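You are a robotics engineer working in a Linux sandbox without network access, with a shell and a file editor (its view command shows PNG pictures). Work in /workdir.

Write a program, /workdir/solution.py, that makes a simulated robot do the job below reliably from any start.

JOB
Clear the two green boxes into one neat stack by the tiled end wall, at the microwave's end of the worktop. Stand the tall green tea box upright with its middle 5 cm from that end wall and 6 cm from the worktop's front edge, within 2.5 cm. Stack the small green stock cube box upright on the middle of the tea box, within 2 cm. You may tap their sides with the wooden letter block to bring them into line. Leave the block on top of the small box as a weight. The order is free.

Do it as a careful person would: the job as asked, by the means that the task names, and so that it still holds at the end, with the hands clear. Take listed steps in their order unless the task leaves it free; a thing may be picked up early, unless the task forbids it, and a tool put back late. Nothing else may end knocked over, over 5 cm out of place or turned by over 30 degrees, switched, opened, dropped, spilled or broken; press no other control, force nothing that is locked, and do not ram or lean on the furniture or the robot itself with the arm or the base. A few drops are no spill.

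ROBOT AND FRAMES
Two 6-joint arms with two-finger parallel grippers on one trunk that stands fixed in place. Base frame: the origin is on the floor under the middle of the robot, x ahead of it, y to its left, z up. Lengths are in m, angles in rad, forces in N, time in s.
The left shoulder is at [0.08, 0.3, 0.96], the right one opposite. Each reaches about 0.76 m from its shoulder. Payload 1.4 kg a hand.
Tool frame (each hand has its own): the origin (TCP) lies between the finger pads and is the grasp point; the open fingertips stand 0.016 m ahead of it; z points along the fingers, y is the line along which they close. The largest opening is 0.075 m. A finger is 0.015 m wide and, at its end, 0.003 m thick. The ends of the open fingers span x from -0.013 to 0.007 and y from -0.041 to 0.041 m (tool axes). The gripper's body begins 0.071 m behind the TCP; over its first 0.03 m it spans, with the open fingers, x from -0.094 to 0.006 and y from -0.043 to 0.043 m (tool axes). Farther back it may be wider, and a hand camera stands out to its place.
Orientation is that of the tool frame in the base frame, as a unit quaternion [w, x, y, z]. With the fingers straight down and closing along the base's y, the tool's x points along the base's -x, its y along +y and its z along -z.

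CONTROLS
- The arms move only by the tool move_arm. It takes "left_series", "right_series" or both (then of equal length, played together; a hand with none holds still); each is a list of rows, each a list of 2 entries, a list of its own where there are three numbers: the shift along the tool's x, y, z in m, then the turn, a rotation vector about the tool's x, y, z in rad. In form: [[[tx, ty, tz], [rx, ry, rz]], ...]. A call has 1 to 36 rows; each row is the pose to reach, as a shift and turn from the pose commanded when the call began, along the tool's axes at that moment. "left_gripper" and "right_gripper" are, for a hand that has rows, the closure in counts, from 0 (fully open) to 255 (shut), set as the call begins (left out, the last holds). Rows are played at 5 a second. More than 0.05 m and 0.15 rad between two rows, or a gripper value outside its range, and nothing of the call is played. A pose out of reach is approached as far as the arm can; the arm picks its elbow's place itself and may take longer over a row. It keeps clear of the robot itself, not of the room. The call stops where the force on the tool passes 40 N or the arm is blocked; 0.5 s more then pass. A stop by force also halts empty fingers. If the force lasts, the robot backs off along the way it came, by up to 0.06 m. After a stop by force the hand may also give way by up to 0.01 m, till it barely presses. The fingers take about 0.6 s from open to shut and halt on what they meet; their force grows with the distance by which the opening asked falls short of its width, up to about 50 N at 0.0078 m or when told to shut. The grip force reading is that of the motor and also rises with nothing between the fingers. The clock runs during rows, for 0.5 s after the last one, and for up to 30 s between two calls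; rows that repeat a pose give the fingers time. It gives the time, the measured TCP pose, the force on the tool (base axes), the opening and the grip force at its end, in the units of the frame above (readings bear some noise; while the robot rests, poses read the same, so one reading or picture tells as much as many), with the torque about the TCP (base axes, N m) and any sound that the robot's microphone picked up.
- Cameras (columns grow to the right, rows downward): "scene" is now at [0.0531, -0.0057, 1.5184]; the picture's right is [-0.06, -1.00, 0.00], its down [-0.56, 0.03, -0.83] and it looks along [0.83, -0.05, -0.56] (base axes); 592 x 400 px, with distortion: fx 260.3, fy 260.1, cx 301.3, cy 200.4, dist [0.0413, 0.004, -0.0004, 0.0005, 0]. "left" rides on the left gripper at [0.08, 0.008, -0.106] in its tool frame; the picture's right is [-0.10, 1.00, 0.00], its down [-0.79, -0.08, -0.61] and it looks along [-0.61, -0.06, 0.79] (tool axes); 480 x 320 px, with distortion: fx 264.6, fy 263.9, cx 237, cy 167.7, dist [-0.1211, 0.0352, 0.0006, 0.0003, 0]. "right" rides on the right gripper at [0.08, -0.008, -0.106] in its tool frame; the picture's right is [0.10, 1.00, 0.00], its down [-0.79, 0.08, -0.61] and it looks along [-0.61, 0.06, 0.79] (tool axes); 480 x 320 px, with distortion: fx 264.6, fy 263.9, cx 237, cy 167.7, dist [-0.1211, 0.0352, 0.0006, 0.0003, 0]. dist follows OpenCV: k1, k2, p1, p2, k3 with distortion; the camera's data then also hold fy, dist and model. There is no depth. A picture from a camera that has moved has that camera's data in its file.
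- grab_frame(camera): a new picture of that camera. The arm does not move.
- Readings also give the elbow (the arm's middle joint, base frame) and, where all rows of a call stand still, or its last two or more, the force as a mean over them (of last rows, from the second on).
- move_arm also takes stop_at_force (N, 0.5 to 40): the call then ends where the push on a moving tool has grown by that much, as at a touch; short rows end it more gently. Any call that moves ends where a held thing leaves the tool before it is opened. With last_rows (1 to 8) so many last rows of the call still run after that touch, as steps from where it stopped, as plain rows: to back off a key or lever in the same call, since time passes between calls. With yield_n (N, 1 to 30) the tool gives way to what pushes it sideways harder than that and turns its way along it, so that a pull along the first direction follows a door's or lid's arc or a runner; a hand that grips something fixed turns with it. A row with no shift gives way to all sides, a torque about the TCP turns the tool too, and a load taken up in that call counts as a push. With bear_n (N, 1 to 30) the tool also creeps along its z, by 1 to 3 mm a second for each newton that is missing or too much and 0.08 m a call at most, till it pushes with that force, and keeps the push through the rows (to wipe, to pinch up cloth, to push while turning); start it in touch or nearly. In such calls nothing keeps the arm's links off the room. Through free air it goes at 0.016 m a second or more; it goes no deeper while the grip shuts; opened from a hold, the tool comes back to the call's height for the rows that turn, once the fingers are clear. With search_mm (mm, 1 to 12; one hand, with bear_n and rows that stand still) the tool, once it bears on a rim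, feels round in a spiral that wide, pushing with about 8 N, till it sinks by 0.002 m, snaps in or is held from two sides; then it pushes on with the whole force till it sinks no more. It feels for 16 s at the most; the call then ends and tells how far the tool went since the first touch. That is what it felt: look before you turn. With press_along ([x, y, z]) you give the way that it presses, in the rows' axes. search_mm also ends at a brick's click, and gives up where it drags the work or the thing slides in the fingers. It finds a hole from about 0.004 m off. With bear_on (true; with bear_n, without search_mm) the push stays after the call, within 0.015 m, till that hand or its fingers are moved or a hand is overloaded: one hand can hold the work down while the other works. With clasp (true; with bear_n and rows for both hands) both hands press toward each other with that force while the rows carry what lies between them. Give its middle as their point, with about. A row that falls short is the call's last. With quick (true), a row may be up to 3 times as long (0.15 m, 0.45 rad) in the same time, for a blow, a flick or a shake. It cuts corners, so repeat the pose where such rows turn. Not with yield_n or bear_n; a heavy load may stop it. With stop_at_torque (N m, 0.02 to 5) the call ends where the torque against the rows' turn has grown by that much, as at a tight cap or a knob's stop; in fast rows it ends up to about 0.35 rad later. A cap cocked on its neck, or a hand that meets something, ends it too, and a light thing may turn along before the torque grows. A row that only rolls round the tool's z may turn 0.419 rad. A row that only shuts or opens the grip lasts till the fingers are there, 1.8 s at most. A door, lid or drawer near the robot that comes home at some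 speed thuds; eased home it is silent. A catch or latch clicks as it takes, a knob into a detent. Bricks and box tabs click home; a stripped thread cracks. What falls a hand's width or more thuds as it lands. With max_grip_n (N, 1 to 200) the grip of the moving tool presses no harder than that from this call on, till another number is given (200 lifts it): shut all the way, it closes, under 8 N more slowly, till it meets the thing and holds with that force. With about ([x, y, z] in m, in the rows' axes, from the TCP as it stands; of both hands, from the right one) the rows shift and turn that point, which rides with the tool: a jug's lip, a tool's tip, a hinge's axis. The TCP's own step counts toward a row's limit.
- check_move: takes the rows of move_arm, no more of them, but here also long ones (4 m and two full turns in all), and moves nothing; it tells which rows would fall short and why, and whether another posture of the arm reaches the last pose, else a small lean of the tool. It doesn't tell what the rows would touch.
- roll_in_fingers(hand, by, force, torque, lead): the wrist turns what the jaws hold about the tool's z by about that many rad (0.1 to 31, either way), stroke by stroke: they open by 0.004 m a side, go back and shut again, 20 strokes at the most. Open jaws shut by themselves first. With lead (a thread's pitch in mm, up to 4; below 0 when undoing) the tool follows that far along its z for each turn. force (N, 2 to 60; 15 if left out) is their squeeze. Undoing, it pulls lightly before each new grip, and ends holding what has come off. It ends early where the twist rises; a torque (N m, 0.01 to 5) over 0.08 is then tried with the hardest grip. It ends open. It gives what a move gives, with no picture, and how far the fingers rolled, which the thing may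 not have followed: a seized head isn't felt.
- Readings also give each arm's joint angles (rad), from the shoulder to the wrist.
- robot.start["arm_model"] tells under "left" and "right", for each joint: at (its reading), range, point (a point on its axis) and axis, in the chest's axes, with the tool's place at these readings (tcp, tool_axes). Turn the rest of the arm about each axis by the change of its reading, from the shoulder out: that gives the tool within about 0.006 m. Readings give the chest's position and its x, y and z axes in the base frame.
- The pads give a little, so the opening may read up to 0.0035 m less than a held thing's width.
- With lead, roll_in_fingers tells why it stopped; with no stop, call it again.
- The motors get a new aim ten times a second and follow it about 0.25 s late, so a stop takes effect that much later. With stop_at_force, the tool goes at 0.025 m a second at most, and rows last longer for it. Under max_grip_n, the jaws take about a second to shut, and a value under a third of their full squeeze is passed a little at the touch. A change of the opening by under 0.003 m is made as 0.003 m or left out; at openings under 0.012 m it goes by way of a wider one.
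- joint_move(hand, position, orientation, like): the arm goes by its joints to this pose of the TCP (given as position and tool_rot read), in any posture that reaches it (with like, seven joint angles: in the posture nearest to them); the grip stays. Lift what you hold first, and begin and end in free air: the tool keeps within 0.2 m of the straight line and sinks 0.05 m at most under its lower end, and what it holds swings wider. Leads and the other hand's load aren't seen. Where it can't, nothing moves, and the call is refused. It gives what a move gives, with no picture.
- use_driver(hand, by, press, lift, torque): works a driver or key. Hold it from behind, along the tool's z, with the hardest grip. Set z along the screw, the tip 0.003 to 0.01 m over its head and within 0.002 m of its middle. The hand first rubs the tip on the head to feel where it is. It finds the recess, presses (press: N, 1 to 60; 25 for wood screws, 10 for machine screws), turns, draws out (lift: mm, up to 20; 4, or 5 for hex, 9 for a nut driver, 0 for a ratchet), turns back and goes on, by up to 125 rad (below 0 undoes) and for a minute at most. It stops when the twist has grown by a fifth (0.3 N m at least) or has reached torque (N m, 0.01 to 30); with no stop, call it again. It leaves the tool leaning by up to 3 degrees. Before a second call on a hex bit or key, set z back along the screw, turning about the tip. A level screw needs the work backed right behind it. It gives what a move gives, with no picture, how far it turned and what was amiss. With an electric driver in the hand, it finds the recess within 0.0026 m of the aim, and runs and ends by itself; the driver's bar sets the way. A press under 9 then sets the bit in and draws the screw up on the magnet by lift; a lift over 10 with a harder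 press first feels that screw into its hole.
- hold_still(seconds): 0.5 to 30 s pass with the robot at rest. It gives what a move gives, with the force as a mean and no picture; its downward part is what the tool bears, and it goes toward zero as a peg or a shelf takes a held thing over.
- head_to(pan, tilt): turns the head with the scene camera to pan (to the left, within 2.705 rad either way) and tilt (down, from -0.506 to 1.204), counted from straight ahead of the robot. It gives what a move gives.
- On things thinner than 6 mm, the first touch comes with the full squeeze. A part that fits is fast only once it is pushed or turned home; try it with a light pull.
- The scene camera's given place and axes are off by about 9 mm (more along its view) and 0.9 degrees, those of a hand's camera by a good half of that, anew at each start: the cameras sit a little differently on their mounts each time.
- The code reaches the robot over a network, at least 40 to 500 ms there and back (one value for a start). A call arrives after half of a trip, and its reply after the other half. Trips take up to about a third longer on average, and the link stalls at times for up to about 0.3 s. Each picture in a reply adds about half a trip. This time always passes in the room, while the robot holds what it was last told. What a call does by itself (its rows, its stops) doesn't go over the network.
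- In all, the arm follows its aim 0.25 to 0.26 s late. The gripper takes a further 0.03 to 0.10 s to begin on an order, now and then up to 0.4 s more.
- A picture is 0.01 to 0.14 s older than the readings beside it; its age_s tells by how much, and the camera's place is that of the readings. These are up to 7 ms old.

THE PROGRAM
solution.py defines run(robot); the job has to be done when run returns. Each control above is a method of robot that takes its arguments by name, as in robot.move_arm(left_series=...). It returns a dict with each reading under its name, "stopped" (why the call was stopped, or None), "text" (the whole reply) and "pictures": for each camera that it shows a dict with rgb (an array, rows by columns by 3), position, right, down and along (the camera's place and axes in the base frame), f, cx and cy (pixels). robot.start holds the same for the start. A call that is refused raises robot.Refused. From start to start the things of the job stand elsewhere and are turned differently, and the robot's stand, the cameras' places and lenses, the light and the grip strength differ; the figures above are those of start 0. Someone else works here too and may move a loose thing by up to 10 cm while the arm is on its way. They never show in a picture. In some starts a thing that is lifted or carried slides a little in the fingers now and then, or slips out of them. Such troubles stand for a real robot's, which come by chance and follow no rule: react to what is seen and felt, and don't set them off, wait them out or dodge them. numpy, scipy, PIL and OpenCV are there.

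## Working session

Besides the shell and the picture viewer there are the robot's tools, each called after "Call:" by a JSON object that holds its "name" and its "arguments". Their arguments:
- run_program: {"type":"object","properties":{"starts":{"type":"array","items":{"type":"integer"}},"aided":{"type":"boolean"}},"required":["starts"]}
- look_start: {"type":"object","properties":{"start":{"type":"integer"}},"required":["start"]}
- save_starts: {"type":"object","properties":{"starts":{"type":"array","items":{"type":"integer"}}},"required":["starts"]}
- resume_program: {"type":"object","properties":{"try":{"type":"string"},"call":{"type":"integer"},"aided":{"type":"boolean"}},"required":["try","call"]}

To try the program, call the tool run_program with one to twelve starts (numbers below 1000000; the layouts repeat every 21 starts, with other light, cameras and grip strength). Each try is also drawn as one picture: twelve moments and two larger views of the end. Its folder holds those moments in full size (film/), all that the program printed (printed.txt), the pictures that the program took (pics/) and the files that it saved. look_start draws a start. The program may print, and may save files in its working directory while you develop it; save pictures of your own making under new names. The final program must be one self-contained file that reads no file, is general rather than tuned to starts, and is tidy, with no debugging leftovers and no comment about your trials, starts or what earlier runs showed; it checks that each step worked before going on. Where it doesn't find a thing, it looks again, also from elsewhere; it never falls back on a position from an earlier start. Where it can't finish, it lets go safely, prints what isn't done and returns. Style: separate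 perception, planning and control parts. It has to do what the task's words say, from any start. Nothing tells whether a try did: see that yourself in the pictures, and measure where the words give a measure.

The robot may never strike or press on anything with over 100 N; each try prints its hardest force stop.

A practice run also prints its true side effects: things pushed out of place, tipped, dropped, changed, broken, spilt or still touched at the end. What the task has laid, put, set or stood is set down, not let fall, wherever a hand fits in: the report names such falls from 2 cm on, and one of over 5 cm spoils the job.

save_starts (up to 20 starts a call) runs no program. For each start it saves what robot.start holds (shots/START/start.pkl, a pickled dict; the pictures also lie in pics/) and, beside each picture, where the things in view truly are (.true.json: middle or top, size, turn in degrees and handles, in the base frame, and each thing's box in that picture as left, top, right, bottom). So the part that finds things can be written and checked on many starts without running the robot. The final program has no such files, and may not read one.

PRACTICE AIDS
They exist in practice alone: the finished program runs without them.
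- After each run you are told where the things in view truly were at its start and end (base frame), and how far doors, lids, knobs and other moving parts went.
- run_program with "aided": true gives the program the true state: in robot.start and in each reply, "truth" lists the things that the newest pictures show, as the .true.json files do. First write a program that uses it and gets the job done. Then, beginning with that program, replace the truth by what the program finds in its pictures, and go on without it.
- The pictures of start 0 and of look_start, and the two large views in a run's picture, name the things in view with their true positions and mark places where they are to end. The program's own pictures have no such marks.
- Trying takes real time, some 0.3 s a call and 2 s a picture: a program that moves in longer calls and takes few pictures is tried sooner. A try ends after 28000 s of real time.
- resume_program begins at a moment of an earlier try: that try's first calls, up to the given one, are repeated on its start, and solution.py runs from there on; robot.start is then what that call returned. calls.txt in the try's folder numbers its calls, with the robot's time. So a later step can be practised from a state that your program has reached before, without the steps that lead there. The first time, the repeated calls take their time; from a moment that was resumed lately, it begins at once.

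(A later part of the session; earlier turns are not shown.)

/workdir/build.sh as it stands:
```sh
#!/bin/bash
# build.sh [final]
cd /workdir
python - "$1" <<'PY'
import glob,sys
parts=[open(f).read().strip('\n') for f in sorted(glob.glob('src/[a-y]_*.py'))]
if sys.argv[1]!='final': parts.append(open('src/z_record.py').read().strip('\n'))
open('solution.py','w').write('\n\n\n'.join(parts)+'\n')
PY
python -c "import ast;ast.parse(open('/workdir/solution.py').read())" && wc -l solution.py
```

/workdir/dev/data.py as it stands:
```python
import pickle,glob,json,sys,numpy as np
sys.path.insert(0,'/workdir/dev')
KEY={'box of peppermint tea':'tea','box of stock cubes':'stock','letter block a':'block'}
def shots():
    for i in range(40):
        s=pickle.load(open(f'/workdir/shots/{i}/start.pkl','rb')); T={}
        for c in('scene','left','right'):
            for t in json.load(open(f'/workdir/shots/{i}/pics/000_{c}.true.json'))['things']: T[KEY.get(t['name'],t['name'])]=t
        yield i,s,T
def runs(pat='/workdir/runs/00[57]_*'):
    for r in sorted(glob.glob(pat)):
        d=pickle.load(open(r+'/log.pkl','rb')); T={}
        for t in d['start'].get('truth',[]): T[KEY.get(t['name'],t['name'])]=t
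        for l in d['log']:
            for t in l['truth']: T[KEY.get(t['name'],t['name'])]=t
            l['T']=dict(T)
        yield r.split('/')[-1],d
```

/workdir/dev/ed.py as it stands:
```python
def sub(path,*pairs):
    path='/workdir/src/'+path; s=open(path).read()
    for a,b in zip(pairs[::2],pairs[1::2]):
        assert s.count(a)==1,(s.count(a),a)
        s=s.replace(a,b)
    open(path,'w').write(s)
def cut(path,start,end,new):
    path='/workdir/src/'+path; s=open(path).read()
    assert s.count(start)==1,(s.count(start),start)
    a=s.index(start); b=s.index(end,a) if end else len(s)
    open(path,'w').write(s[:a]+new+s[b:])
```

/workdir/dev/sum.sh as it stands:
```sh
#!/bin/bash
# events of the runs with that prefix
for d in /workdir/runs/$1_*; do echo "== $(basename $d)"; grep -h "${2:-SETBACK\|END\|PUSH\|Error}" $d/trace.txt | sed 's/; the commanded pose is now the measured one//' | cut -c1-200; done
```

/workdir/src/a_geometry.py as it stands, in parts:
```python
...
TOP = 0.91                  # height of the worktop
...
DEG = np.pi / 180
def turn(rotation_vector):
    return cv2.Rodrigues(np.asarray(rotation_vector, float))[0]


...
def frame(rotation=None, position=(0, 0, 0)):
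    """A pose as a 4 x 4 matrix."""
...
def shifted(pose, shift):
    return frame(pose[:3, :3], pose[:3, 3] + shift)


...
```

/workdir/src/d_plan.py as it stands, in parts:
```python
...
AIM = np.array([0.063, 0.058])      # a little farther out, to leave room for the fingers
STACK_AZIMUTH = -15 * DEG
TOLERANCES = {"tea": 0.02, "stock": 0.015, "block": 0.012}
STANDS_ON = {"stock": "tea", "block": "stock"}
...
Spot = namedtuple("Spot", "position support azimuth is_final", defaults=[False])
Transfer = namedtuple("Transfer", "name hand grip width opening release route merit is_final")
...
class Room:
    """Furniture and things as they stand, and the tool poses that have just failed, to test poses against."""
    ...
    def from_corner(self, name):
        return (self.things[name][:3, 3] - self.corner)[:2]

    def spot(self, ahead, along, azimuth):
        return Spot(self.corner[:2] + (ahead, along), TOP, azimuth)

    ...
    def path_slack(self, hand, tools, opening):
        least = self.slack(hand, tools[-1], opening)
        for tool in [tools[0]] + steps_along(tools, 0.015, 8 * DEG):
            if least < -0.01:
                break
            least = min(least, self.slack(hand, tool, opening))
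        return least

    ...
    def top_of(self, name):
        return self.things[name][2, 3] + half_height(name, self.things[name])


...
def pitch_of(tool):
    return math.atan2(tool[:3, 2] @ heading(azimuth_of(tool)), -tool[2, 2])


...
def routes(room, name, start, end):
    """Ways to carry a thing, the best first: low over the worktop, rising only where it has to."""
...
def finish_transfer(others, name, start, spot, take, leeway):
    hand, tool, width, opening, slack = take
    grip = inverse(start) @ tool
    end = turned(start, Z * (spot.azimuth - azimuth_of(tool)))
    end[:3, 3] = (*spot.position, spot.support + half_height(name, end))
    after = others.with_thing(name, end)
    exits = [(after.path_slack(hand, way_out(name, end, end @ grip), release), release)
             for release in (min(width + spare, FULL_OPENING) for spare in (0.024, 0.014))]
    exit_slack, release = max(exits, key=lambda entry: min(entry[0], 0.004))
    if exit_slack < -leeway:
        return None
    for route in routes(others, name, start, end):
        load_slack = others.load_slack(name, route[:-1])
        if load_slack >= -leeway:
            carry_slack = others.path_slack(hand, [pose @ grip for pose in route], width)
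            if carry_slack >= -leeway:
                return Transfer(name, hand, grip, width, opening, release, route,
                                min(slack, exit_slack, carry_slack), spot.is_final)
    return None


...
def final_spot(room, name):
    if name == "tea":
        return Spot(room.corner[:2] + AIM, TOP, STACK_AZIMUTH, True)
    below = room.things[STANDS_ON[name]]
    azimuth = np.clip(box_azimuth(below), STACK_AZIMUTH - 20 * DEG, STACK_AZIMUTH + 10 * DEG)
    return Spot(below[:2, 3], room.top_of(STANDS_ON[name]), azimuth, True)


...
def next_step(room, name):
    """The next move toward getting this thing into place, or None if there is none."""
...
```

```bash
cd /workdir; for r in 014 015 017; do dev/sum.sh $r END | paste - - | cut -c1-170; done
```

```text
== 014_start40	281 351.4 END te[578 -480 975] y-16 t0 st[568 -478 1070] y168 t0 bl[563 -477 1120] y-9 t0 cpu 27
== 014_start41	240 332.6 END te[585 -483 975] y-15 t0 st[583 -486 1070] y165 t0 bl[579 -484 1120] y-101 t0 cpu 20
== 014_start42	227 318.8 END te[583 -488 975] y-15 t0 st[580 -491 1070] y166 t0 bl[575 -491 1120] y-103 t0 cpu 21
== 014_start43	213 258.7 END te[584 -478 975] y165 t0 st[581 -477 1070] y166 t0 bl[578 -476 1120] y78 t0 cpu 18
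== 014_start44	199 287.5 END te[533 -481 975] y165 t0 st[530 -483 1070] y165 t0 bl[526 -482 1120] y-102 t0 cpu 19
== 014_start45	169 216.0 END te[536 -432 975] y-15 t0 st[532 -434 1070] y167 t0 bl[527 -434 1120] y-101 t0 cpu 16
== 014_start46	216 271.4 END te[584 -485 975] y164 t0 st[580 -488 1070] y165 t0 bl[573 -490 1120] y167 t0 cpu 19
== 014_start47	288 348.4 END te[588 -485 975] y166 t0 st[585 -486 1070] y167 t0 bl[580 -484 1120] y170 t0 cpu 23
== 014_start48	245 302.3 END te[533 -433 975] y-15 t0 st[528 -434 1070] y166 t0 bl[523 -434 1120] y-103 t0 cpu 23
== 014_start49	235 364.4 END te[587 -489 975] y-16 t0 st[582 -492 1070] y164 t0 bl[574 -494 1120] y-14 t0 cpu 22
== 014_start50	237 372.0 END te[583 -481 975] y165 t0 st[578 -484 1070] y165 t0 bl[572 -483 1120] y78 t0 cpu 22
== 014_start51	251 299.4 END te[534 -485 975] y165 t0 st[532 -486 1070] y166 t0 bl[530 -487 1120] y77 t0 cpu 23
== 015_start52	209 286.5 END te[583 -483 975] y-15 t0 st[579 -484 1070] y166 t0 bl[577 -484 1120] y-11 t0 cpu 20
== 015_start53	223 294.0 END te[584 -484 975] y165 t0 st[581 -487 1070] y165 t0 bl[574 -485 1120] y-102 t0 cpu 20
== 015_start54	240 295.6 END te[535 -485 975] y-16 t0 st[533 -486 1070] y166 t0 bl[532 -485 1120] y-102 t0 cpu 22
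== 015_start55	232 330.8 END te[537 -487 975] y-15 t0 st[535 -487 1070] y166 t0 bl[532 -488 1120] y77 t0 cpu 21
== 015_start56	250 354.7 END te[583 -482 975] y-15 t0 st[582 -483 1070] y165 t0 bl[578 -482 1120] y-103 t0 cpu 23
== 015_start57	308 391.1 END te[584 -481 975] y164 t0 st[581 -479 1070] y166 t0 bl[580 -478 1120] y-102 t0 cpu 30
== 015_start58	219 314.1 END te[584 -481 975] y165 t0 st[581 -483 1070] y166 t0 bl[577 -485 1120] y-12 t0 cpu 20
== 015_start59	298 376.4 END te[585 -484 975] y-16 t0 st[584 -488 1070] y164 t0 bl[576 -488 1120] y76 t0 cpu 27
== 015_start60	205 294.9 END te[537 -486 975] y-14 t0 st[535 -485 1070] y167 t0 bl[534 -483 1120] y-9 t0 cpu 19
== 015_start61	279 388.7 END te[584 -480 975] y-15 t0 st[582 -481 1070] y165 t0 bl[581 -481 1120] y-12 t0 cpu 27
== 015_start62	239 287.4 END te[588 -485 975] y-15 t0 st[585 -482 1070] y165 t0 bl[585 -481 1120] y-103 t0 cpu 31
== 015_start63	238 401.2 END te[584 -485 975] y-14 t0 st[582 -486 1070] y166 t0 bl[578 -488 1120] y-101 t0 cpu 21
== 017_start64	219 312.1 END te[583 -478 975] y165 t0 st[577 -478 1070] y167 t0 bl[572 -476 1120] y79 t0 cpu 19
== 017_start65	199 269.7 END te[535 -484 975] y166 t0 st[531 -484 1070] y166 t0 bl[529 -483 1120] y-102 t0 cpu 17
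== 017_start72	237 315.3 END te[533 -482 975] y165 t0 st[529 -481 1070] y165 t0 bl[526 -480 1120] y76 t0 cpu 22
== 017_start73	256 327.1 END te[588 -482 975] y-15 t0 st[584 -481 1070] y167 t0 bl[584 -480 1120] y-9 t0 cpu 23
== 017_start74	213 257.2 END te[585 -486 975] y165 t0 st[584 -488 1070] y167 t0 bl[578 -488 1120] y-101 t0 cpu 20
== 017_start75	268 388.2 END te[535 -480 975] y-15 t0 st[532 -483 1070] y166 t0 bl[530 -482 1120] y-102 t0 cpu 26
== 017_start76	216 333.9 END te[536 -485 975] y-15 t0 st[534 -485 1070] y167 t0 bl[533 -484 1120] y79 t0 cpu 21
== 017_start77	258 308.9 END te[583 -483 975] y-15 t0 st[581 -484 1070] y164 t0 bl[579 -483 1120] y-104 t0 cpu 23
== 017_start78	240 410.0 END te[586 -482 975] y165 t0 st[586 -484 1070] y167 t0 bl[586 -483 1120] y-101 t0 cpu 23
== 017_start79	236 309.9 END te[585 -482 975] y165 t0 st[582 -481 1070] y167 t0 bl[581 -479 1120] y-10 t0 cpu 23
== 017_start80	270 338.4 END te[591 -482 975] y-15 t0 st[589 -482 1070] y165 t0 bl[586 -481 1120] y76 t0 cpu 27
== 017_start84	370 655.7 END te[581 -493 975] y-15 t0 st[578 -496 1070] y166 t0 bl[574 -497 1120] y-15 t180 cpu 427
```

```bash
cd /workdir; cat dev/lib.py | head -40; cat dev/t_plan.py | head -60; cat dev/vb.py; sed -n 264,330p runs/017_start84/trace.txt | cut -c1-190
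```

```text
import sys,glob; sys.path.insert(0,'/workdir/dev')
from data import *
from PIL import Image
for _f in sorted(glob.glob('/workdir/src/[a-y]_*.py')): exec(compile(open(_f).read(),_f,'exec'))
np.set_printoptions(linewidth=200,precision=2,suppress=True)
def draw(im,pic,model,pose,col,k=1,shift=0):
    s=sample_outline(pic,model,pose,2)
    if s is None: return
    for p in s.pixels+shift: cv2.circle(im,tuple(np.round(((p+.5)*k-.5)*16).astype(int)),10,col,-1,cv2.LINE_AA,4)
def sheet(ims,n,out='/tmp/s.png'):
    ims=list(ims)
    while len(ims)%n: ims.append(ims[0]*0)
    Image.fromarray(np.vstack([np.hstack(ims[i:i+n]) for i in range(0,len(ims),n)])).save(out)
def tpose(t): return frame(turn(Z*t['yaw']*DEG),t['centre'])
def corner_of(T): return np.array([round(T['door']['centre'][0]-.228,2),round(T['door']['centre'][1]-.274,2),TOP])
from lib import *
import time
def simulate(corner,things,verbose=True):
    out=[]; t0=time.time()
    for k in range(14):
        room=Room(corner,dict(things)); todo=unfinished(room)
        if not todo: return True,out,time.time()-t0
        p=next_step(room,todo[0])
        if p is None: return False,out+['STUCK '+todo[0]],time.time()-t0
        P=things[p.name]
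        if isinstance(p,Push):
            a=P@p.path[2]; things[p.name]=p.outcome; z=a[:3,2]
            out.append('PUSH %s az%.0f p%.0f cam%.0f turn%.0f d%s m%.0f'%(p.hand[0],math.atan2(z[1],z[0])/DEG,math.acos(-z[2])/DEG,a[2,1]*0+apply(a,np.array([.08,0,-.106]))[2]*100-91,turn_vector(p.outcome@inverse(P))[2]/DEG,((p.outcome-P)[:2,3]*100).round(),p.merit*1e3))
        else:
            t=P@p.grip; things[p.name]=resting(p.name,p.route[-1],p.route[-1][2,3]-half_height(p.name,p.route[-1]))
            out.append('%s %s az%.0f p%.0f>%s r%d m%.0f'%(p.name[:2],p.hand[0],azimuth_of(t)/DEG,pitch_of(t)/DEG,((p.route[-1][:2,3]-corner[:2])*100).round().astype(int),len(p.route),p.merit*1e3)+(' a%.0f'%((p.route[-3]-p.route[-1])[0,3]*1e3) if p.is_final and p.name!='tea' else ''))
    return False,out+['LOOP'],time.time()-t0
def layouts():
    L={}
    for i,s,T in shots(): L.setdefault(i%21,{}).update(T)
    return L
if __name__=='__main__':
    for i,T in layouts().items():
        th={n:tpose(T[n]) for n in SIZES if n in T}
        if 'stock' not in th: th['stock']=frame(None,corner_of(T)+[.06,.15,.03])
        ok,out,t=simulate(corner_of(T),th); print(i,ok,'%.0fs'%t,' | '.join(o for o in out if '>[16' not in o),flush=True)
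import sys; sys.path.insert(0,'/workdir/dev')
from rp import *
import lib
def verbose(run,i):
    l=looks(run)[i]; w=world_of(l); v=w.view(l['cam'],l['data']); a=overlay(v,l['data']['rgb'].copy(),1)
    F=lib.fit_outlines
    def f(e,t): r=F(e,t); print('  fit',[(x.name,x.shift) for x in t],'sur %.0f'%r.surprise,{k:round(s,2) for k,s in r.support.items()}); return r
    lib.fit_outlines=f; print(run,i,v.learn(l['acts'][0][1])); lib.fit_outlines=F
    return [a,overlay(v,l['data']['rgb'].copy(),1)]
if __name__=='__main__':
    A=sys.argv[1:]; sheet(sum([verbose(A[k],int(A[k+1])) for k in range(0,len(A),2)],[]),2)
225 321.1 TRANSFER block right az0 p70 to [578 -494 1121] m-5 | te[581 -493 975] y-15 t0 st[578 -496 1070] y166 t0 bl[589 -192 930] y-91 t0
226 353.1     grip r 75 ->74.6 0.0
227 355.4     move r [488 -189 974] err [1 2 -2] [1 0 1] lead [3 2 4] F [-4 -2 -0]
228 355.4   look#84 right ['block'] -> block,edge | cor[1 2] te[-1 2 1] 1 st[-0 2 1] 0 bl[2 4 -0] 1
229 357.4     move r [516 -188 960] err [-2 3 -2] [0 0 1] lead [1 -2 -3] F [-1 0 2]
230 357.4   look#85 right ['block'] -> block,edge | cor[1 2] te[-1 2 1] 1 st[-0 2 1] 0 bl[2 3 -0] 1
231 359.2     move r [543 -189 949] err [-0 2 -2] [0 0 0] lead [-0 -3 -4] F [0 1 2]
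232 359.2   look#86 right ['block'] -> block,edge | cor[1 2] te[-1 2 1] 1 st[-0 2 1] 0 bl[2 3 -0] 1
233 360.7     move r [543 -189 949] err [-1 1 -2] [-0 0 0] lead [2 -3 -0] F [-4 -0 0]
234 360.7   look#87 right ['block'] -> block,edge | cor[1 2] te[-1 2 1] 1 st[-0 2 1] 0 bl[2 3 -0] 1
235 362.6     move r [564 -188 942] err [0 -2 -1] [-0 -0 -0] lead [3 -0 1] F [-3 -0 1]
236 362.6   look#88 right ['block'] -> block,edge | cor[1 2] te[-1 2 1] 1 st[-0 2 1] 0 bl[2 3 -0] 1
237 364.6     move r [591 -189 935] err [0 -1 0] [-0 -0 -0] lead [2 -1 -1] F [-4 -0 1]
238 364.6   look#89 right ['block'] -> block | cor[1 2] te[-1 2 1] 1 st[-0 2 1] 0 bl[2 3 -0] 1
239 369.1     grip r 0 ->39.7 12.3
240 370.2     move r [592 -189 951] err [-1 -1 -6] [-0 1 -0] lead [3 0 17] F [0 1 -3] block [587 -193 939] y-90 t1
241 371.2     move r [592 -189 951] err [-0 -1 2] [0 -0 -0] lead [3 0 14] F [1 0 -3] block [588 -193 948] y-90 t0
242 371.2   look#90 right ['block'] -> block | cor[1 2] te[-1 2 1] 1 st[-0 2 1] 0 bl*[3 4 1] 0
243 374.6     move r [629 -369 950] err [-1 -2 -3] [-0 0 -0] lead [2 -2 1] F [-4 2 1] block [624 -373 944] y-104 t1
244 374.6   look#91 right ['block'] ->  | cor[1 2] te[-1 2 1] 1 st[-0 2 1] 0 bl*[3 2 -1] -0
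245 374.6   look#92 right ['block'] ->  | cor[1 2] te[-1 2 1] 1 st[-0 2 1] 0 bl*[3 2 -1] -0
245 374.6 SETBACK the letter block has slid in the fingers | te[581 -493 975] y-15 t0 st[578 -496 1070] y166 t0 bl[624 -373 944] y-104 t1
245 374.6  abandon
246 377.4     grip r 0 ->39.7 12.0
246 377.4  set_down
247 378.9     move r [628 -371 930] err [0 -1 3] [-0 -1 -0] lead [-1 -1 -9] F [-0 0 3] block [624 -374 930] y-104 t1
248 380.0     move r [628 -371 930] err [0 -1 3] [-0 -1 0] lead [-2 -0 -12] F [-3 0 3] block [624 -374 930] y-104 t1
249 381.8     grip r 54 ->54.6 0.1
250 384.1     move r [581 -360 948] err [1 1 -1] [0 -0 0] lead [-1 1 7] F [5 -1 -1]
251 386.0     move r [527 -346 974] err [1 -2 2] [-0 -0 -0] lead [1 3 8] F [0 -1 -3]
252 386.0   look#93 right ['block'] -> block,stock,tea | cor[2 2] te[-1 2 1] 1 st[0 2 0] 0 bl[2 3 0] -1
252 386.0  withdraw
253 389.8     move r [457 -332 1006] err [1 2 1] [0 -0 1] lead [-4 2 1] F [6 0 2]
254 391.6     move r [310 -330 960] err [1 0 1] [-1 -1 -0] lead [-4 -0 -2] F [2 1 0]
254 391.6  survey
255 391.6   look#94 scene ['tea', 'stock', 'block'] -> block,edge,stock,tea | cor[2 2] te[-1 2 1] 1 st[0 2 0] 0 bl[2 3 0] -1
255 391.6 TRANSFER block right az-15 p70 to [578 -494 1120] m-6 | te[581 -493 975] y-15 t0 st[578 -496 1070] y166 t0 bl[624 -375 930] y-104 t0
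256 416.7     grip r 75 ->74.6 0.1
257 418.9     move r [512 -346 989] err [1 2 -1] [0 -0 1] lead [4 1 3] F [-6 -1 -2]
258 418.9   look#95 right ['block'] -> block,tea | cor[2 2] te[-1 2 1] 1 st[0 2 0] 0 bl[2 3 0] -0
259 420.8     move r [546 -353 969] err [-0 1 -2] [0 0 0] lead [0 -1 -4] F [-1 1 2]
260 420.8   look#96 right ['block'] -> block,tea | cor[2 2] te[-1 2 1] 1 st[0 2 0] 0 bl[2 3 0] -1
261 422.6     move r [580 -360 949] err [-0 2 -2] [0 0 1] lead [-1 -3 -4] F [-2 -0 1]
262 422.6   look#97 right ['block'] -> block | cor[2 2] te[-1 2 1] 1 st[0 2 0] 0 bl[2 3 0] -1
263 424.2     move r [580 -360 949] err [0 0 -0] [-0 -0 0] lead [-1 -3 -2] F [-1 0 2]
264 424.2   look#98 right ['block'] -> block | cor[2 2] te[-1 2 1] 1 st[0 2 0] 0 bl[2 3 0] -0
265 426.0     move r [601 -366 943] err [0 -2 1] [-0 -0 -0] lead [1 -1 -2] F [-5 1 0]
266 426.0   look#99 right ['block'] ->  | cor[2 2] te[-1 2 1] 1 st[0 2 0] 0 bl[2 3 0] -0
267 427.9     move r [626 -372 935] err [-0 0 0] [-0 -0 -1] lead [1 -3 -3] F [-4 1 1]
268 427.9   look#100 right ['block'] ->  | cor[2 2] te[-1 2 1] 1 st[0 2 0] 0 bl[2 3 0] -0
269 432.5     grip r 0 ->39.7 14.0
270 433.6     move r [626 -372 951] err [-3 0 -8] [-0 1 0] lead [4 -0 19] F [0 -0 -5] block [621 -376 937] y-105 t1
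271 434.6     move r [626 -372 951] err [1 1 3] [0 0 0] lead [3 -1 16] F [-2 -1 -3] block [624 -376 948] y-105 t0
272 434.6   look#101 right ['block'] -> block,tea | cor[2 2] te[-0 2 1] 1 st[1 2 0] 0 bl*[2 3 4] 0
273 436.3     move r [629 -369 950] err [-0 -3 2] [-0 -0 -1] lead [3 2 -1] F [-1 1 0] block [626 -376 945] y-105 t0
274 436.3   look#102 right ['block'] -> block | cor[2 2] te[-0 2 1] 1 st[1 2 0] 0 bl*[2 4 3] 0
275 439.8 SETBACK stopped in row 6 (right hand): the held thing left the tool; the commanded pose is now the measured one | te[581 -493 975] y-15 t0 st[578 -496 1070] y166 t0 bl[626 -376 945
275 439.8  abandon
276 441.5     grip r 0 ->0.0 38.4
276 441.5  withdraw
277 444.7     move r [561 -353 1091] err [-0 1 2] [0 -0 0] lead [-1 2 3] F [4 -1 1]
278 447.4     move r [310 -330 960] err [1 -1 1] [-1 -0 -0] lead [-4 -0 -2] F [1 1 0]
279 449.5     grip r 75 ->75.0 0.0
279 449.5  survey
280 449.5   look#103 scene ['tea', 'stock', 'block'] -> edge,stock,tea | cor[2 2]
280 449.5   find block
280 449.5   look#103 scene ['block'] -> block,edge,stock,tea | cor[2 2]
```

```bash
cd /workdir; cat > dev/t_near.py <<'EOF'
from lib import *
import time
corner=np.array([.52,-.54,TOP])
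for y in (.043,.046,.049,.052,.055,.058):
  for x in (.058,.066):
    R=turn(Z*-15*DEG)
    th={'tea':frame(R,corner+[x,y,.065]),'stock':frame(R,corner+[x,y,.16]),'block':frame(None,corner+[.07,.35,.02])}
    out=[]
    for name in ('stock','block'):
        t=dict(th)
        if name=='stock': t['stock']=frame(None,corner+[.07,.23,.03])
        room=Room(corner,t); t0=time.time(); p=next_step(room,name)
        out.append('%s m%.0f p%.0f rel%.0f %.1fs'%(name,p.merit*1e3,pitch_of(t[name]@p.grip)/DEG,p.release*1e3,time.time()-t0) if p else 'none')
    print(x,y,out,flush=True)
EOF
cd dev; timeout 550 python t_near.py; python vb.py 017_start84 91 017_start84 99
```

```text
0.058 0.043 ['stock m-3 p70 rel54 29.6s', 'block m-5 p70 rel54 171.9s']
0.066 0.043 ['stock m-3 p70 rel54 32.1s', 'block m-6 p68 rel54 168.7s']
0.058 0.046 ['stock m0 p70 rel54 29.8s', 'block m-2 p70 rel54 81.5s']
  fit [('block', array([ 2, -4]))] sur 0 {'block': np.float64(0.48)}
  fit [('block', array([ 2, -4])), ('wall', array([-4,  1]))] sur 0 {'block': np.float64(0.48), 'wall': 0}
  fit [('block', array([ 2, -4]))] sur 0 {'block': np.float64(0.48)}
  fit [('block', array([ 2, -4]))] sur 0 {'block': np.float64(0.45)}
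017_start84 91 set()
017_start84 99 set()
```

View /tmp/s.png

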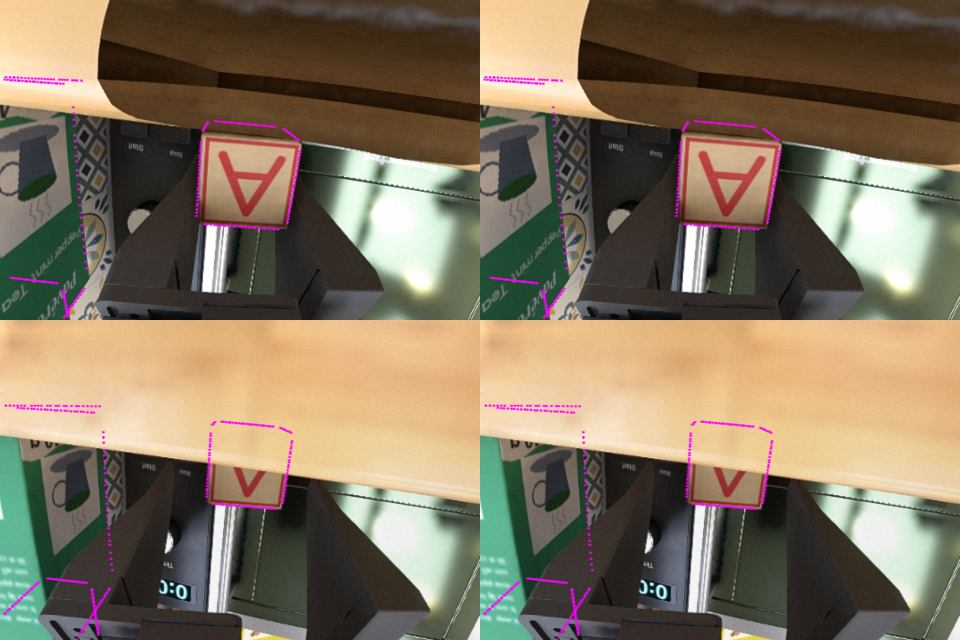

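```bash
top -bn1 | head -12
```

```text
top - 21:34:21 up  5:16,  0 users,  load average: 0.85, 0.88, 0.81
Tasks: 80 total, 1 running, 79 sleep, 0 d-sleep, 0 stopped, 0 zombie
%Cpu(s):  0.0 us,  0.0 sy,  0.0 ni, 95.3 id,  0.0 wa,  0.0 hi,  2.3 si,  2.3 st 
MiB Mem :   3984.7 total,   3543.7 free,    369.7 used,    308.3 buff/cache     
MiB Swap:      0.0 total,      0.0 free,      0.0 used.   3615.0 avail Mem 

  PID USER      PR  NI    VIRT    RES    SHR S  %CPU  %MEM     TIME+ COMMAND
    1 root      10 -10   67852  15556   9996 S   0.0   0.4   1:35.65 process_a+
    2 root      20   0       0      0      0 S   0.0   0.0   0:00.00 kthreadd
    3 root      20   0       0      0      0 S   0.0   0.0   0:00.00 pool_work+
    4 root       0 -20       0      0      0 I   0.0   0.0   0:00.00 kworker/R+
    5 root       0 -20       0      0      0 I   0.0   0.0   0:00.00 kworker/R+
```

```bash
cd /workdir; cp -r src /tmp/src_017; cd dev; cat > /tmp/e1.py <<'EOF'
import sys; sys.path.insert(0,'/workdir/dev')
from ed import *
sub('d_plan.py', '''    for route in routes(others, name, start, end):
        load_slack = others.load_slack(name, route[:-1])
        if load_slack >= -leeway:
            carry_slack = others.path_slack(hand, [pose @ grip for pose in route], width)
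            if carry_slack >= -leeway:
                return Transfer(name, hand, grip, width, opening, release, route,
                                min(slack, exit_slack, carry_slack), spot.is_final)
    return None
''', '''    best = None
    for route in routes(others, name, start, end):
        load_slack = others.load_slack(name, route[:-1])
        if load_slack >= -leeway:
            carry_slack = others.path_slack(hand, [pose @ grip for pose in route], width)
            merit = min(slack, exit_slack, carry_slack, load_slack if load_slack < 0 else np.inf)
            if merit >= -leeway and (not best or merit > best.merit):
                best = Transfer(name, hand, grip, width, opening, release, route, merit, spot.is_final)
            if best and best.merit >= min(slack, exit_slack, 0):
                break
    return best
''',
'''    return Spot(below[:2, 3], room.top_of(STANDS_ON[name]), azimuth, True)
''','''    off_wall = np.clip(FINGER_ROOM - room.from_corner(STANDS_ON[name])[1], 0, 0.006)
    return Spot(below[:2, 3] + (0, off_wall), room.top_of(STANDS_ON[name]), azimuth, True)
''',
'''STACK_AZIMUTH = -15 * DEG
''','''FINGER_ROOM = 0.053                 # nearer to the wall than this, the upper things are set a little off centre
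STACK_AZIMUTH = -15 * DEG
''')
EOF
python /tmp/e1.py; cat > t_near.py <<'EOF'
from lib import *
import time
corner=np.array([.52,-.54,TOP])
for y in (.058,.052,.048,.044,.041):
    x=.06
    R=turn(Z*-15*DEG)
    t={'tea':frame(R,corner+[x,y,.065]),'stock':frame(None,corner+[.07,.23,.03]),'block':frame(None,corner+[.07,.35,.02])}
    out=[]
    for name in ('stock','block'):
        room=Room(corner,dict(t)); t0=time.time(); p=next_step(room,name)
        out.append('%s m%.0f p%.0f rel%.0f a%.0f %.1fs'%(name,p.merit*1e3,pitch_of(t[name]@p.grip)/DEG,p.release*1e3,(p.route[-3]-p.route[-1])[0,3]*1e3,time.time()-t0) if p else 'none')
        t[name]=shifted(p.route[-1],[-.003,-.002,0])
    print(x,y,out,flush=True)
EOF
timeout 550 python t_near.py
```

```text
0.06 0.058 ['stock m5 p54 rel54 a50 0.3s', 'block m4 p62 rel54 a50 0.3s']
0.06 0.052 ['stock m4 p64 rel54 a50 0.1s', 'block m4 p68 rel54 a50 0.2s']
0.06 0.048 ['stock m4 p64 rel54 a50 0.1s', 'block m4 p68 rel54 a50 0.2s']
0.06 0.044 ['stock m4 p70 rel54 a50 0.1s', 'block m4 p68 rel54 a50 0.2s']
0.06 0.041 ['stock m1 p70 rel54 a50 0.1s', 'block m3 p70 rel54 a50 0.1s']
```

```bash
cd /workdir; grep -H "SETBACK" runs/01[3457]_*/trace.txt | sed 's/; the commanded pose is now the measured one//; s/runs\///; s/\/trace.txt//' | cut -c1-125 | grep -v "not where it was\|has moved"; cd dev; timeout 500 python t_plan.py | cut -c1-220
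```

```text
013_start15:120 162.2 SETBACK the tea box has slid in the fingers | te[581 -483 975] y164 t0 st[683 -285 940] y-179 t0 bl[685
013_start20:195 257.2 SETBACK the letter block has slid in the fingers | te[586 -484 975] y-14 t0 st[585 -483 1070] y167 t0 b
013_start7:222 310.9 SETBACK the letter block has slid in the fingers | te[582 -486 975] y-14 t0 st[579 -485 1070] y166 t0 bl
014_start40: 35  40.1 SETBACK the stock cube box has slid in the fingers | te[632 55 975] y-86 t0 st[677 -299 940] y174 t1 bl
014_start40: 80 102.6 SETBACK the letter block has slid in the fingers | te[632 55 975] y-86 t0 st[678 -299 940] y173 t0 bl[6
014_start45: 32  41.3 SETBACK the letter block has slid in the fingers | te[608 115 975] y9 t0 st[617 -224 940] y172 t0 bl[63
014_start46: 81 100.2 SETBACK the tea box has slid in the fingers | te[592 6 975] y179 t0 st[673 -281 940] y-179 t0 bl[677 -1
014_start51: 78  92.2 SETBACK the tea box has slid in the fingers | te[599 93 975] y-179 t0 st[636 -302 940] y179 t0 bl[632 -
014_start51:207 245.4 SETBACK the letter block has slid in the fingers | te[534 -485 975] y165 t0 st[532 -486 1070] y166 t0 b
015_start53:114 152.8 SETBACK the tea box has slid in the fingers | te[583 -484 976] y165 t1 st[677 -287 940] y-179 t0 bl[679
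015_start59:245 311.0 SETBACK the letter block has slid in the fingers | te[585 -484 975] y-16 t0 st[583 -488 1070] y164 t0 b
015_start60: 23  34.3 SETBACK the stock cube box has slid in the fingers | te[597 -14 975] y8 t0 st[611 -308 940] y180 t0 bl[
015_start61: 20  28.5 SETBACK the stock cube box has slid in the fingers | te[632 55 975] y-86 t0 st[558 -353 940] y-180 t0 b
017_start72: 30  41.3 SETBACK the stock cube box has slid in the fingers | te[597 92 975] y-180 t0 st[625 -291 940] y-180 t0 
017_start72: 55  77.9 SETBACK the letter block has slid in the fingers | te[597 92 975] y-180 t0 st[626 -290 940] y-180 t0 bl
017_start72:191 253.6 SETBACK the letter block has slid in the fingers | te[533 -482 975] y165 t0 st[529 -481 1070] y165 t0 b
017_start73: 20  26.2 SETBACK the stock cube box has slid in the fingers | te[660 18 975] y-10 t0 st[640 -209 940] y-180 t0 b
017_start73: 48  63.7 SETBACK the stock cube box has slid in the fingers | te[660 18 975] y-10 t0 st[678 -293 950] y180 t0 bl
017_start73:202 260.2 SETBACK the letter block has slid in the fingers | te[588 -482 975] y-15 t0 st[585 -481 1070] y167 t0 b
017_start75:203 292.0 SETBACK the letter block has slid in the fingers | te[535 -480 975] y-15 t0 st[532 -483 1070] y166 t0 b
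017_start75:228 330.7 SETBACK the letter block has slid in the fingers | te[535 -480 975] y-15 t0 st[532 -483 1070] y166 t0 b
017_start84: 49  65.8 SETBACK the letter block has slid in the fingers | te[638 79 975] y-100 t0 st[670 -297 940] y-179 t0 bl
017_start84:245 374.6 SETBACK the letter block has slid in the fingers | te[581 -493 975] y-15 t0 st[578 -496 1070] y166 t0 b
017_start84:275 439.8 SETBACK stopped in row 6 (right hand): the held thing left the tool | te[581 -493 975] y-15 t0 st[578 -
017_start84:324 565.3 SETBACK the letter block has slid in the fingers | te[581 -493 975] y-15 t0 st[578 -496 1070] y166 t0 b
0 True 2s PUSH l az-60 p65 cam8 turn40 d[-1. -6.] m4 | te l az-60 p70>[ 7 55] r3 m2 | te r az-0 p75>[6 6] r3 m5 | st r az0 p54>[6 6] r5 m5 a50 | bl r az-0 p52>[ 7 35] r3 m3 | bl r az-0 p62>[6 6] r5 m4 a35
1 True 2s te r az5 p75>[6 6] r5 m5 | st r az0 p54>[6 6] r5 m5 a50 | bl r az-0 p52>[ 7 35] r3 m3 | bl r az-0 p62>[6 6] r5 m4 a35
2 True 1s te r az-0 p75>[6 6] r5 m5 | st r az-0 p54>[6 6] r5 m5 a50 | bl r az-0 p52>[6 6] r5 m2 a35
3 True 1s te r az9 p75>[6 6] r4 m4 | st r az0 p54>[6 6] r5 m5 a50 | bl r az-0 p52>[6 6] r5 m2 a35
4 True 2s te l az-5 p70>[ 7 55] r3 m3 | te r az-0 p75>[6 6] r3 m5 | st r az0 p54>[6 6] r5 m5 a50 | bl r az-0 p52>[ 7 35] r3 m3 | bl r az-0 p62>[6 6] r5 m4 a35
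5 True 2s PUSH l az-42 p65 cam3 turn30 d[ 1. -4.] m5 | te l az-52 p70>[ 7 55] r3 m2 | te r az-0 p75>[6 6] r3 m5 | st r az0 p54>[6 6] r5 m5 a50 | bl r az0 p52>[ 7 35] r3 m3 | bl r az0 p62>[6 6] r5 m4 a35
6 True 1s PUSH l az-45 p65 cam3 turn20 d[ 0. -3.] m5 | te l az-65 p70>[ 7 47] r3 m2 | te r az-0 p75>[6 6] r3 m5 | st r az0 p54>[6 6] r5 m5 a50 | bl r az-0 p52>[6 6] r5 m2 a35
7 True 2s PUSH l az-46 p65 cam3 turn30 d[ 0. -4.] m5 | te l az-56 p70>[ 7 55] r3 m2 | te r az-0 p75>[6 6] r3 m5 | st r az0 p54>[6 6] r5 m5 a50 | bl r az-0 p52>[ 7 35] r3 m3 | bl r az-0 p62>[6 6] r5 m4 a35
8 True 3s PUSH l az-51 p65 cam3 turn30 d[-0. -4.] m5 | te l az-61 p70>[ 7 55] r3 m2 | te r az-0 p75>[6 6] r3 m5 | st r az0 p54>[6 6] r5 m5 a50 | bl r az-0 p52>[ 7 35] r3 m3 | bl r az-0 p62>[6 6] r5 m4 a35
9 True 1s te l az0 p70>[ 7 55] r3 m3 | te r az0 p75>[6 6] r3 m5 | st r az0 p54>[6 6] r5 m5 a50 | bl r az-0 p52>[6 6] r5 m2 a35
10 True 2s te l az-10 p70>[ 7 55] r3 m3 | te r az-0 p75>[6 6] r3 m5 | st r az0 p54>[6 6] r5 m5 a50 | bl r az-0 p52>[ 7 35] r3 m3 | bl r az-0 p62>[6 6] r5 m4 a35
11 True 2s te l az-10 p70>[ 7 55] r3 m3 | te r az0 p75>[6 6] r3 m5 | st r az0 p54>[6 6] r5 m5 a50 | bl r az-0 p52>[ 7 35] r3 m3 | bl r az-0 p62>[6 6] r5 m4 a35
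12 True 1s PUSH l az-67 p65 cam8 turn30 d[ 0. -4.] m5 | te l az-57 p70>[ 7 55] r3 m2 | te r az-0 p75>[6 6] r3 m5 | st r az0 p54>[6 6] r5 m5 a50 | bl r az0 p52>[6 6] r5 m2 a35
13 True 1s PUSH l az-63 p55 cam10 turn20 d[ 0. -3.] m5 | te l az-63 p70>[ 7 55] r3 m2 | te r az-0 p75>[6 6] r3 m5 | st r az0 p54>[6 6] r5 m5 a50 | bl r az-0 p52>[6 6] r5 m2 a35
14 True 2s PUSH l az-50 p65 cam8 turn40 d[ 1. -6.] m4 | te l az-50 p70>[ 7 55] r3 m2 | te r az0 p75>[6 6] r3 m5 | st r az-0 p54>[6 6] r5 m5 a50 | bl r az-0 p52>[ 7 35] r3 m3 | bl r az-0 p62>[6 6] r5 m4 a35
15 True 3s PUSH l az-53 p65 cam8 turn40 d[ 0. -6.] m4 | te l az-53 p70>[ 7 55] r3 m2 | te r az0 p75>[6 6] r3 m5 | st r az0 p54>[6 6] r5 m5 a50 | bl r az0 p52>[ 7 35] r3 m3 | bl r az0 p62>[6 6] r5 m4 a35
16 True 2s PUSH l az-40 p65 cam3 turn30 d[ 1. -4.] m5 | te l az-50 p70>[ 7 55] r3 m2 | te r az0 p75>[6 6] r3 m5 | st r az0 p54>[6 6] r5 m5 a50 | bl r az-0 p52>[ 7 35] r3 m3 | bl r az-0 p62>[6 6] r5 m4 a35
17 True 3s PUSH l az-39 p65 cam8 turn60 d[ 1. -9.] m2 | te l az-39 p70>[ 7 55] r3 m2 | te r az-0 p75>[6 6] r3 m5 | st r az0 p54>[6 6] r5 m5 a50 | bl r az-0 p52>[ 7 35] r3 m3 | bl r az-0 p62>[6 6] r5 m4 a35
18 True 1s te r az8 p75>[6 6] r5 m5 | st r az0 p54>[6 6] r5 m5 a50 | bl r az-0 p52>[6 6] r5 m2 a35
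19 True 2s PUSH l az-46 p65 cam3 turn30 d[ 0. -4.] m5 | te l az-56 p70>[ 7 55] r3 m2 | te r az-0 p75>[6 6] r3 m5 | st r az0 p54>[6 6] r5 m5 a50 | bl r az-0 p52>[ 7 35] r3 m3 | bl r az-0 p62>[6 6] r5 m4 a35
20 True 2s te l az-2 p70>[ 7 55] r3 m3 | te r az0 p75>[6 6] r3 m5 | st r az-0 p54>[6 6] r5 m5 a50 | bl r az-0 p52>[ 7 35] r3 m3 | bl r az-0 p62>[6 6] r5 m4 a35
```

```bash
cd /workdir; ./build.sh final; grep -n -i "truth\|pickle\|open(\|trace\|practice\|debug\|start [0-9]\|trial" solution.py; python -m py_compile solution.py && echo ok; awk 'length>125' solution.py | wc -l; python -m pyflakes solution.py 2>&1 | head; cp solution.py /tmp/final_018.py
```

```text
1757 solution.py
82:    cosine = (np.trace(first[:3, :3].T @ second[:3, :3]) - 1) / 2
535:        def errors(trial):
537:                ((track.matcher.picture.project(apply(track.pose_of(trial), found.points)) - found.pixels)
ok
0
python3.13: No module named pyflakes
```

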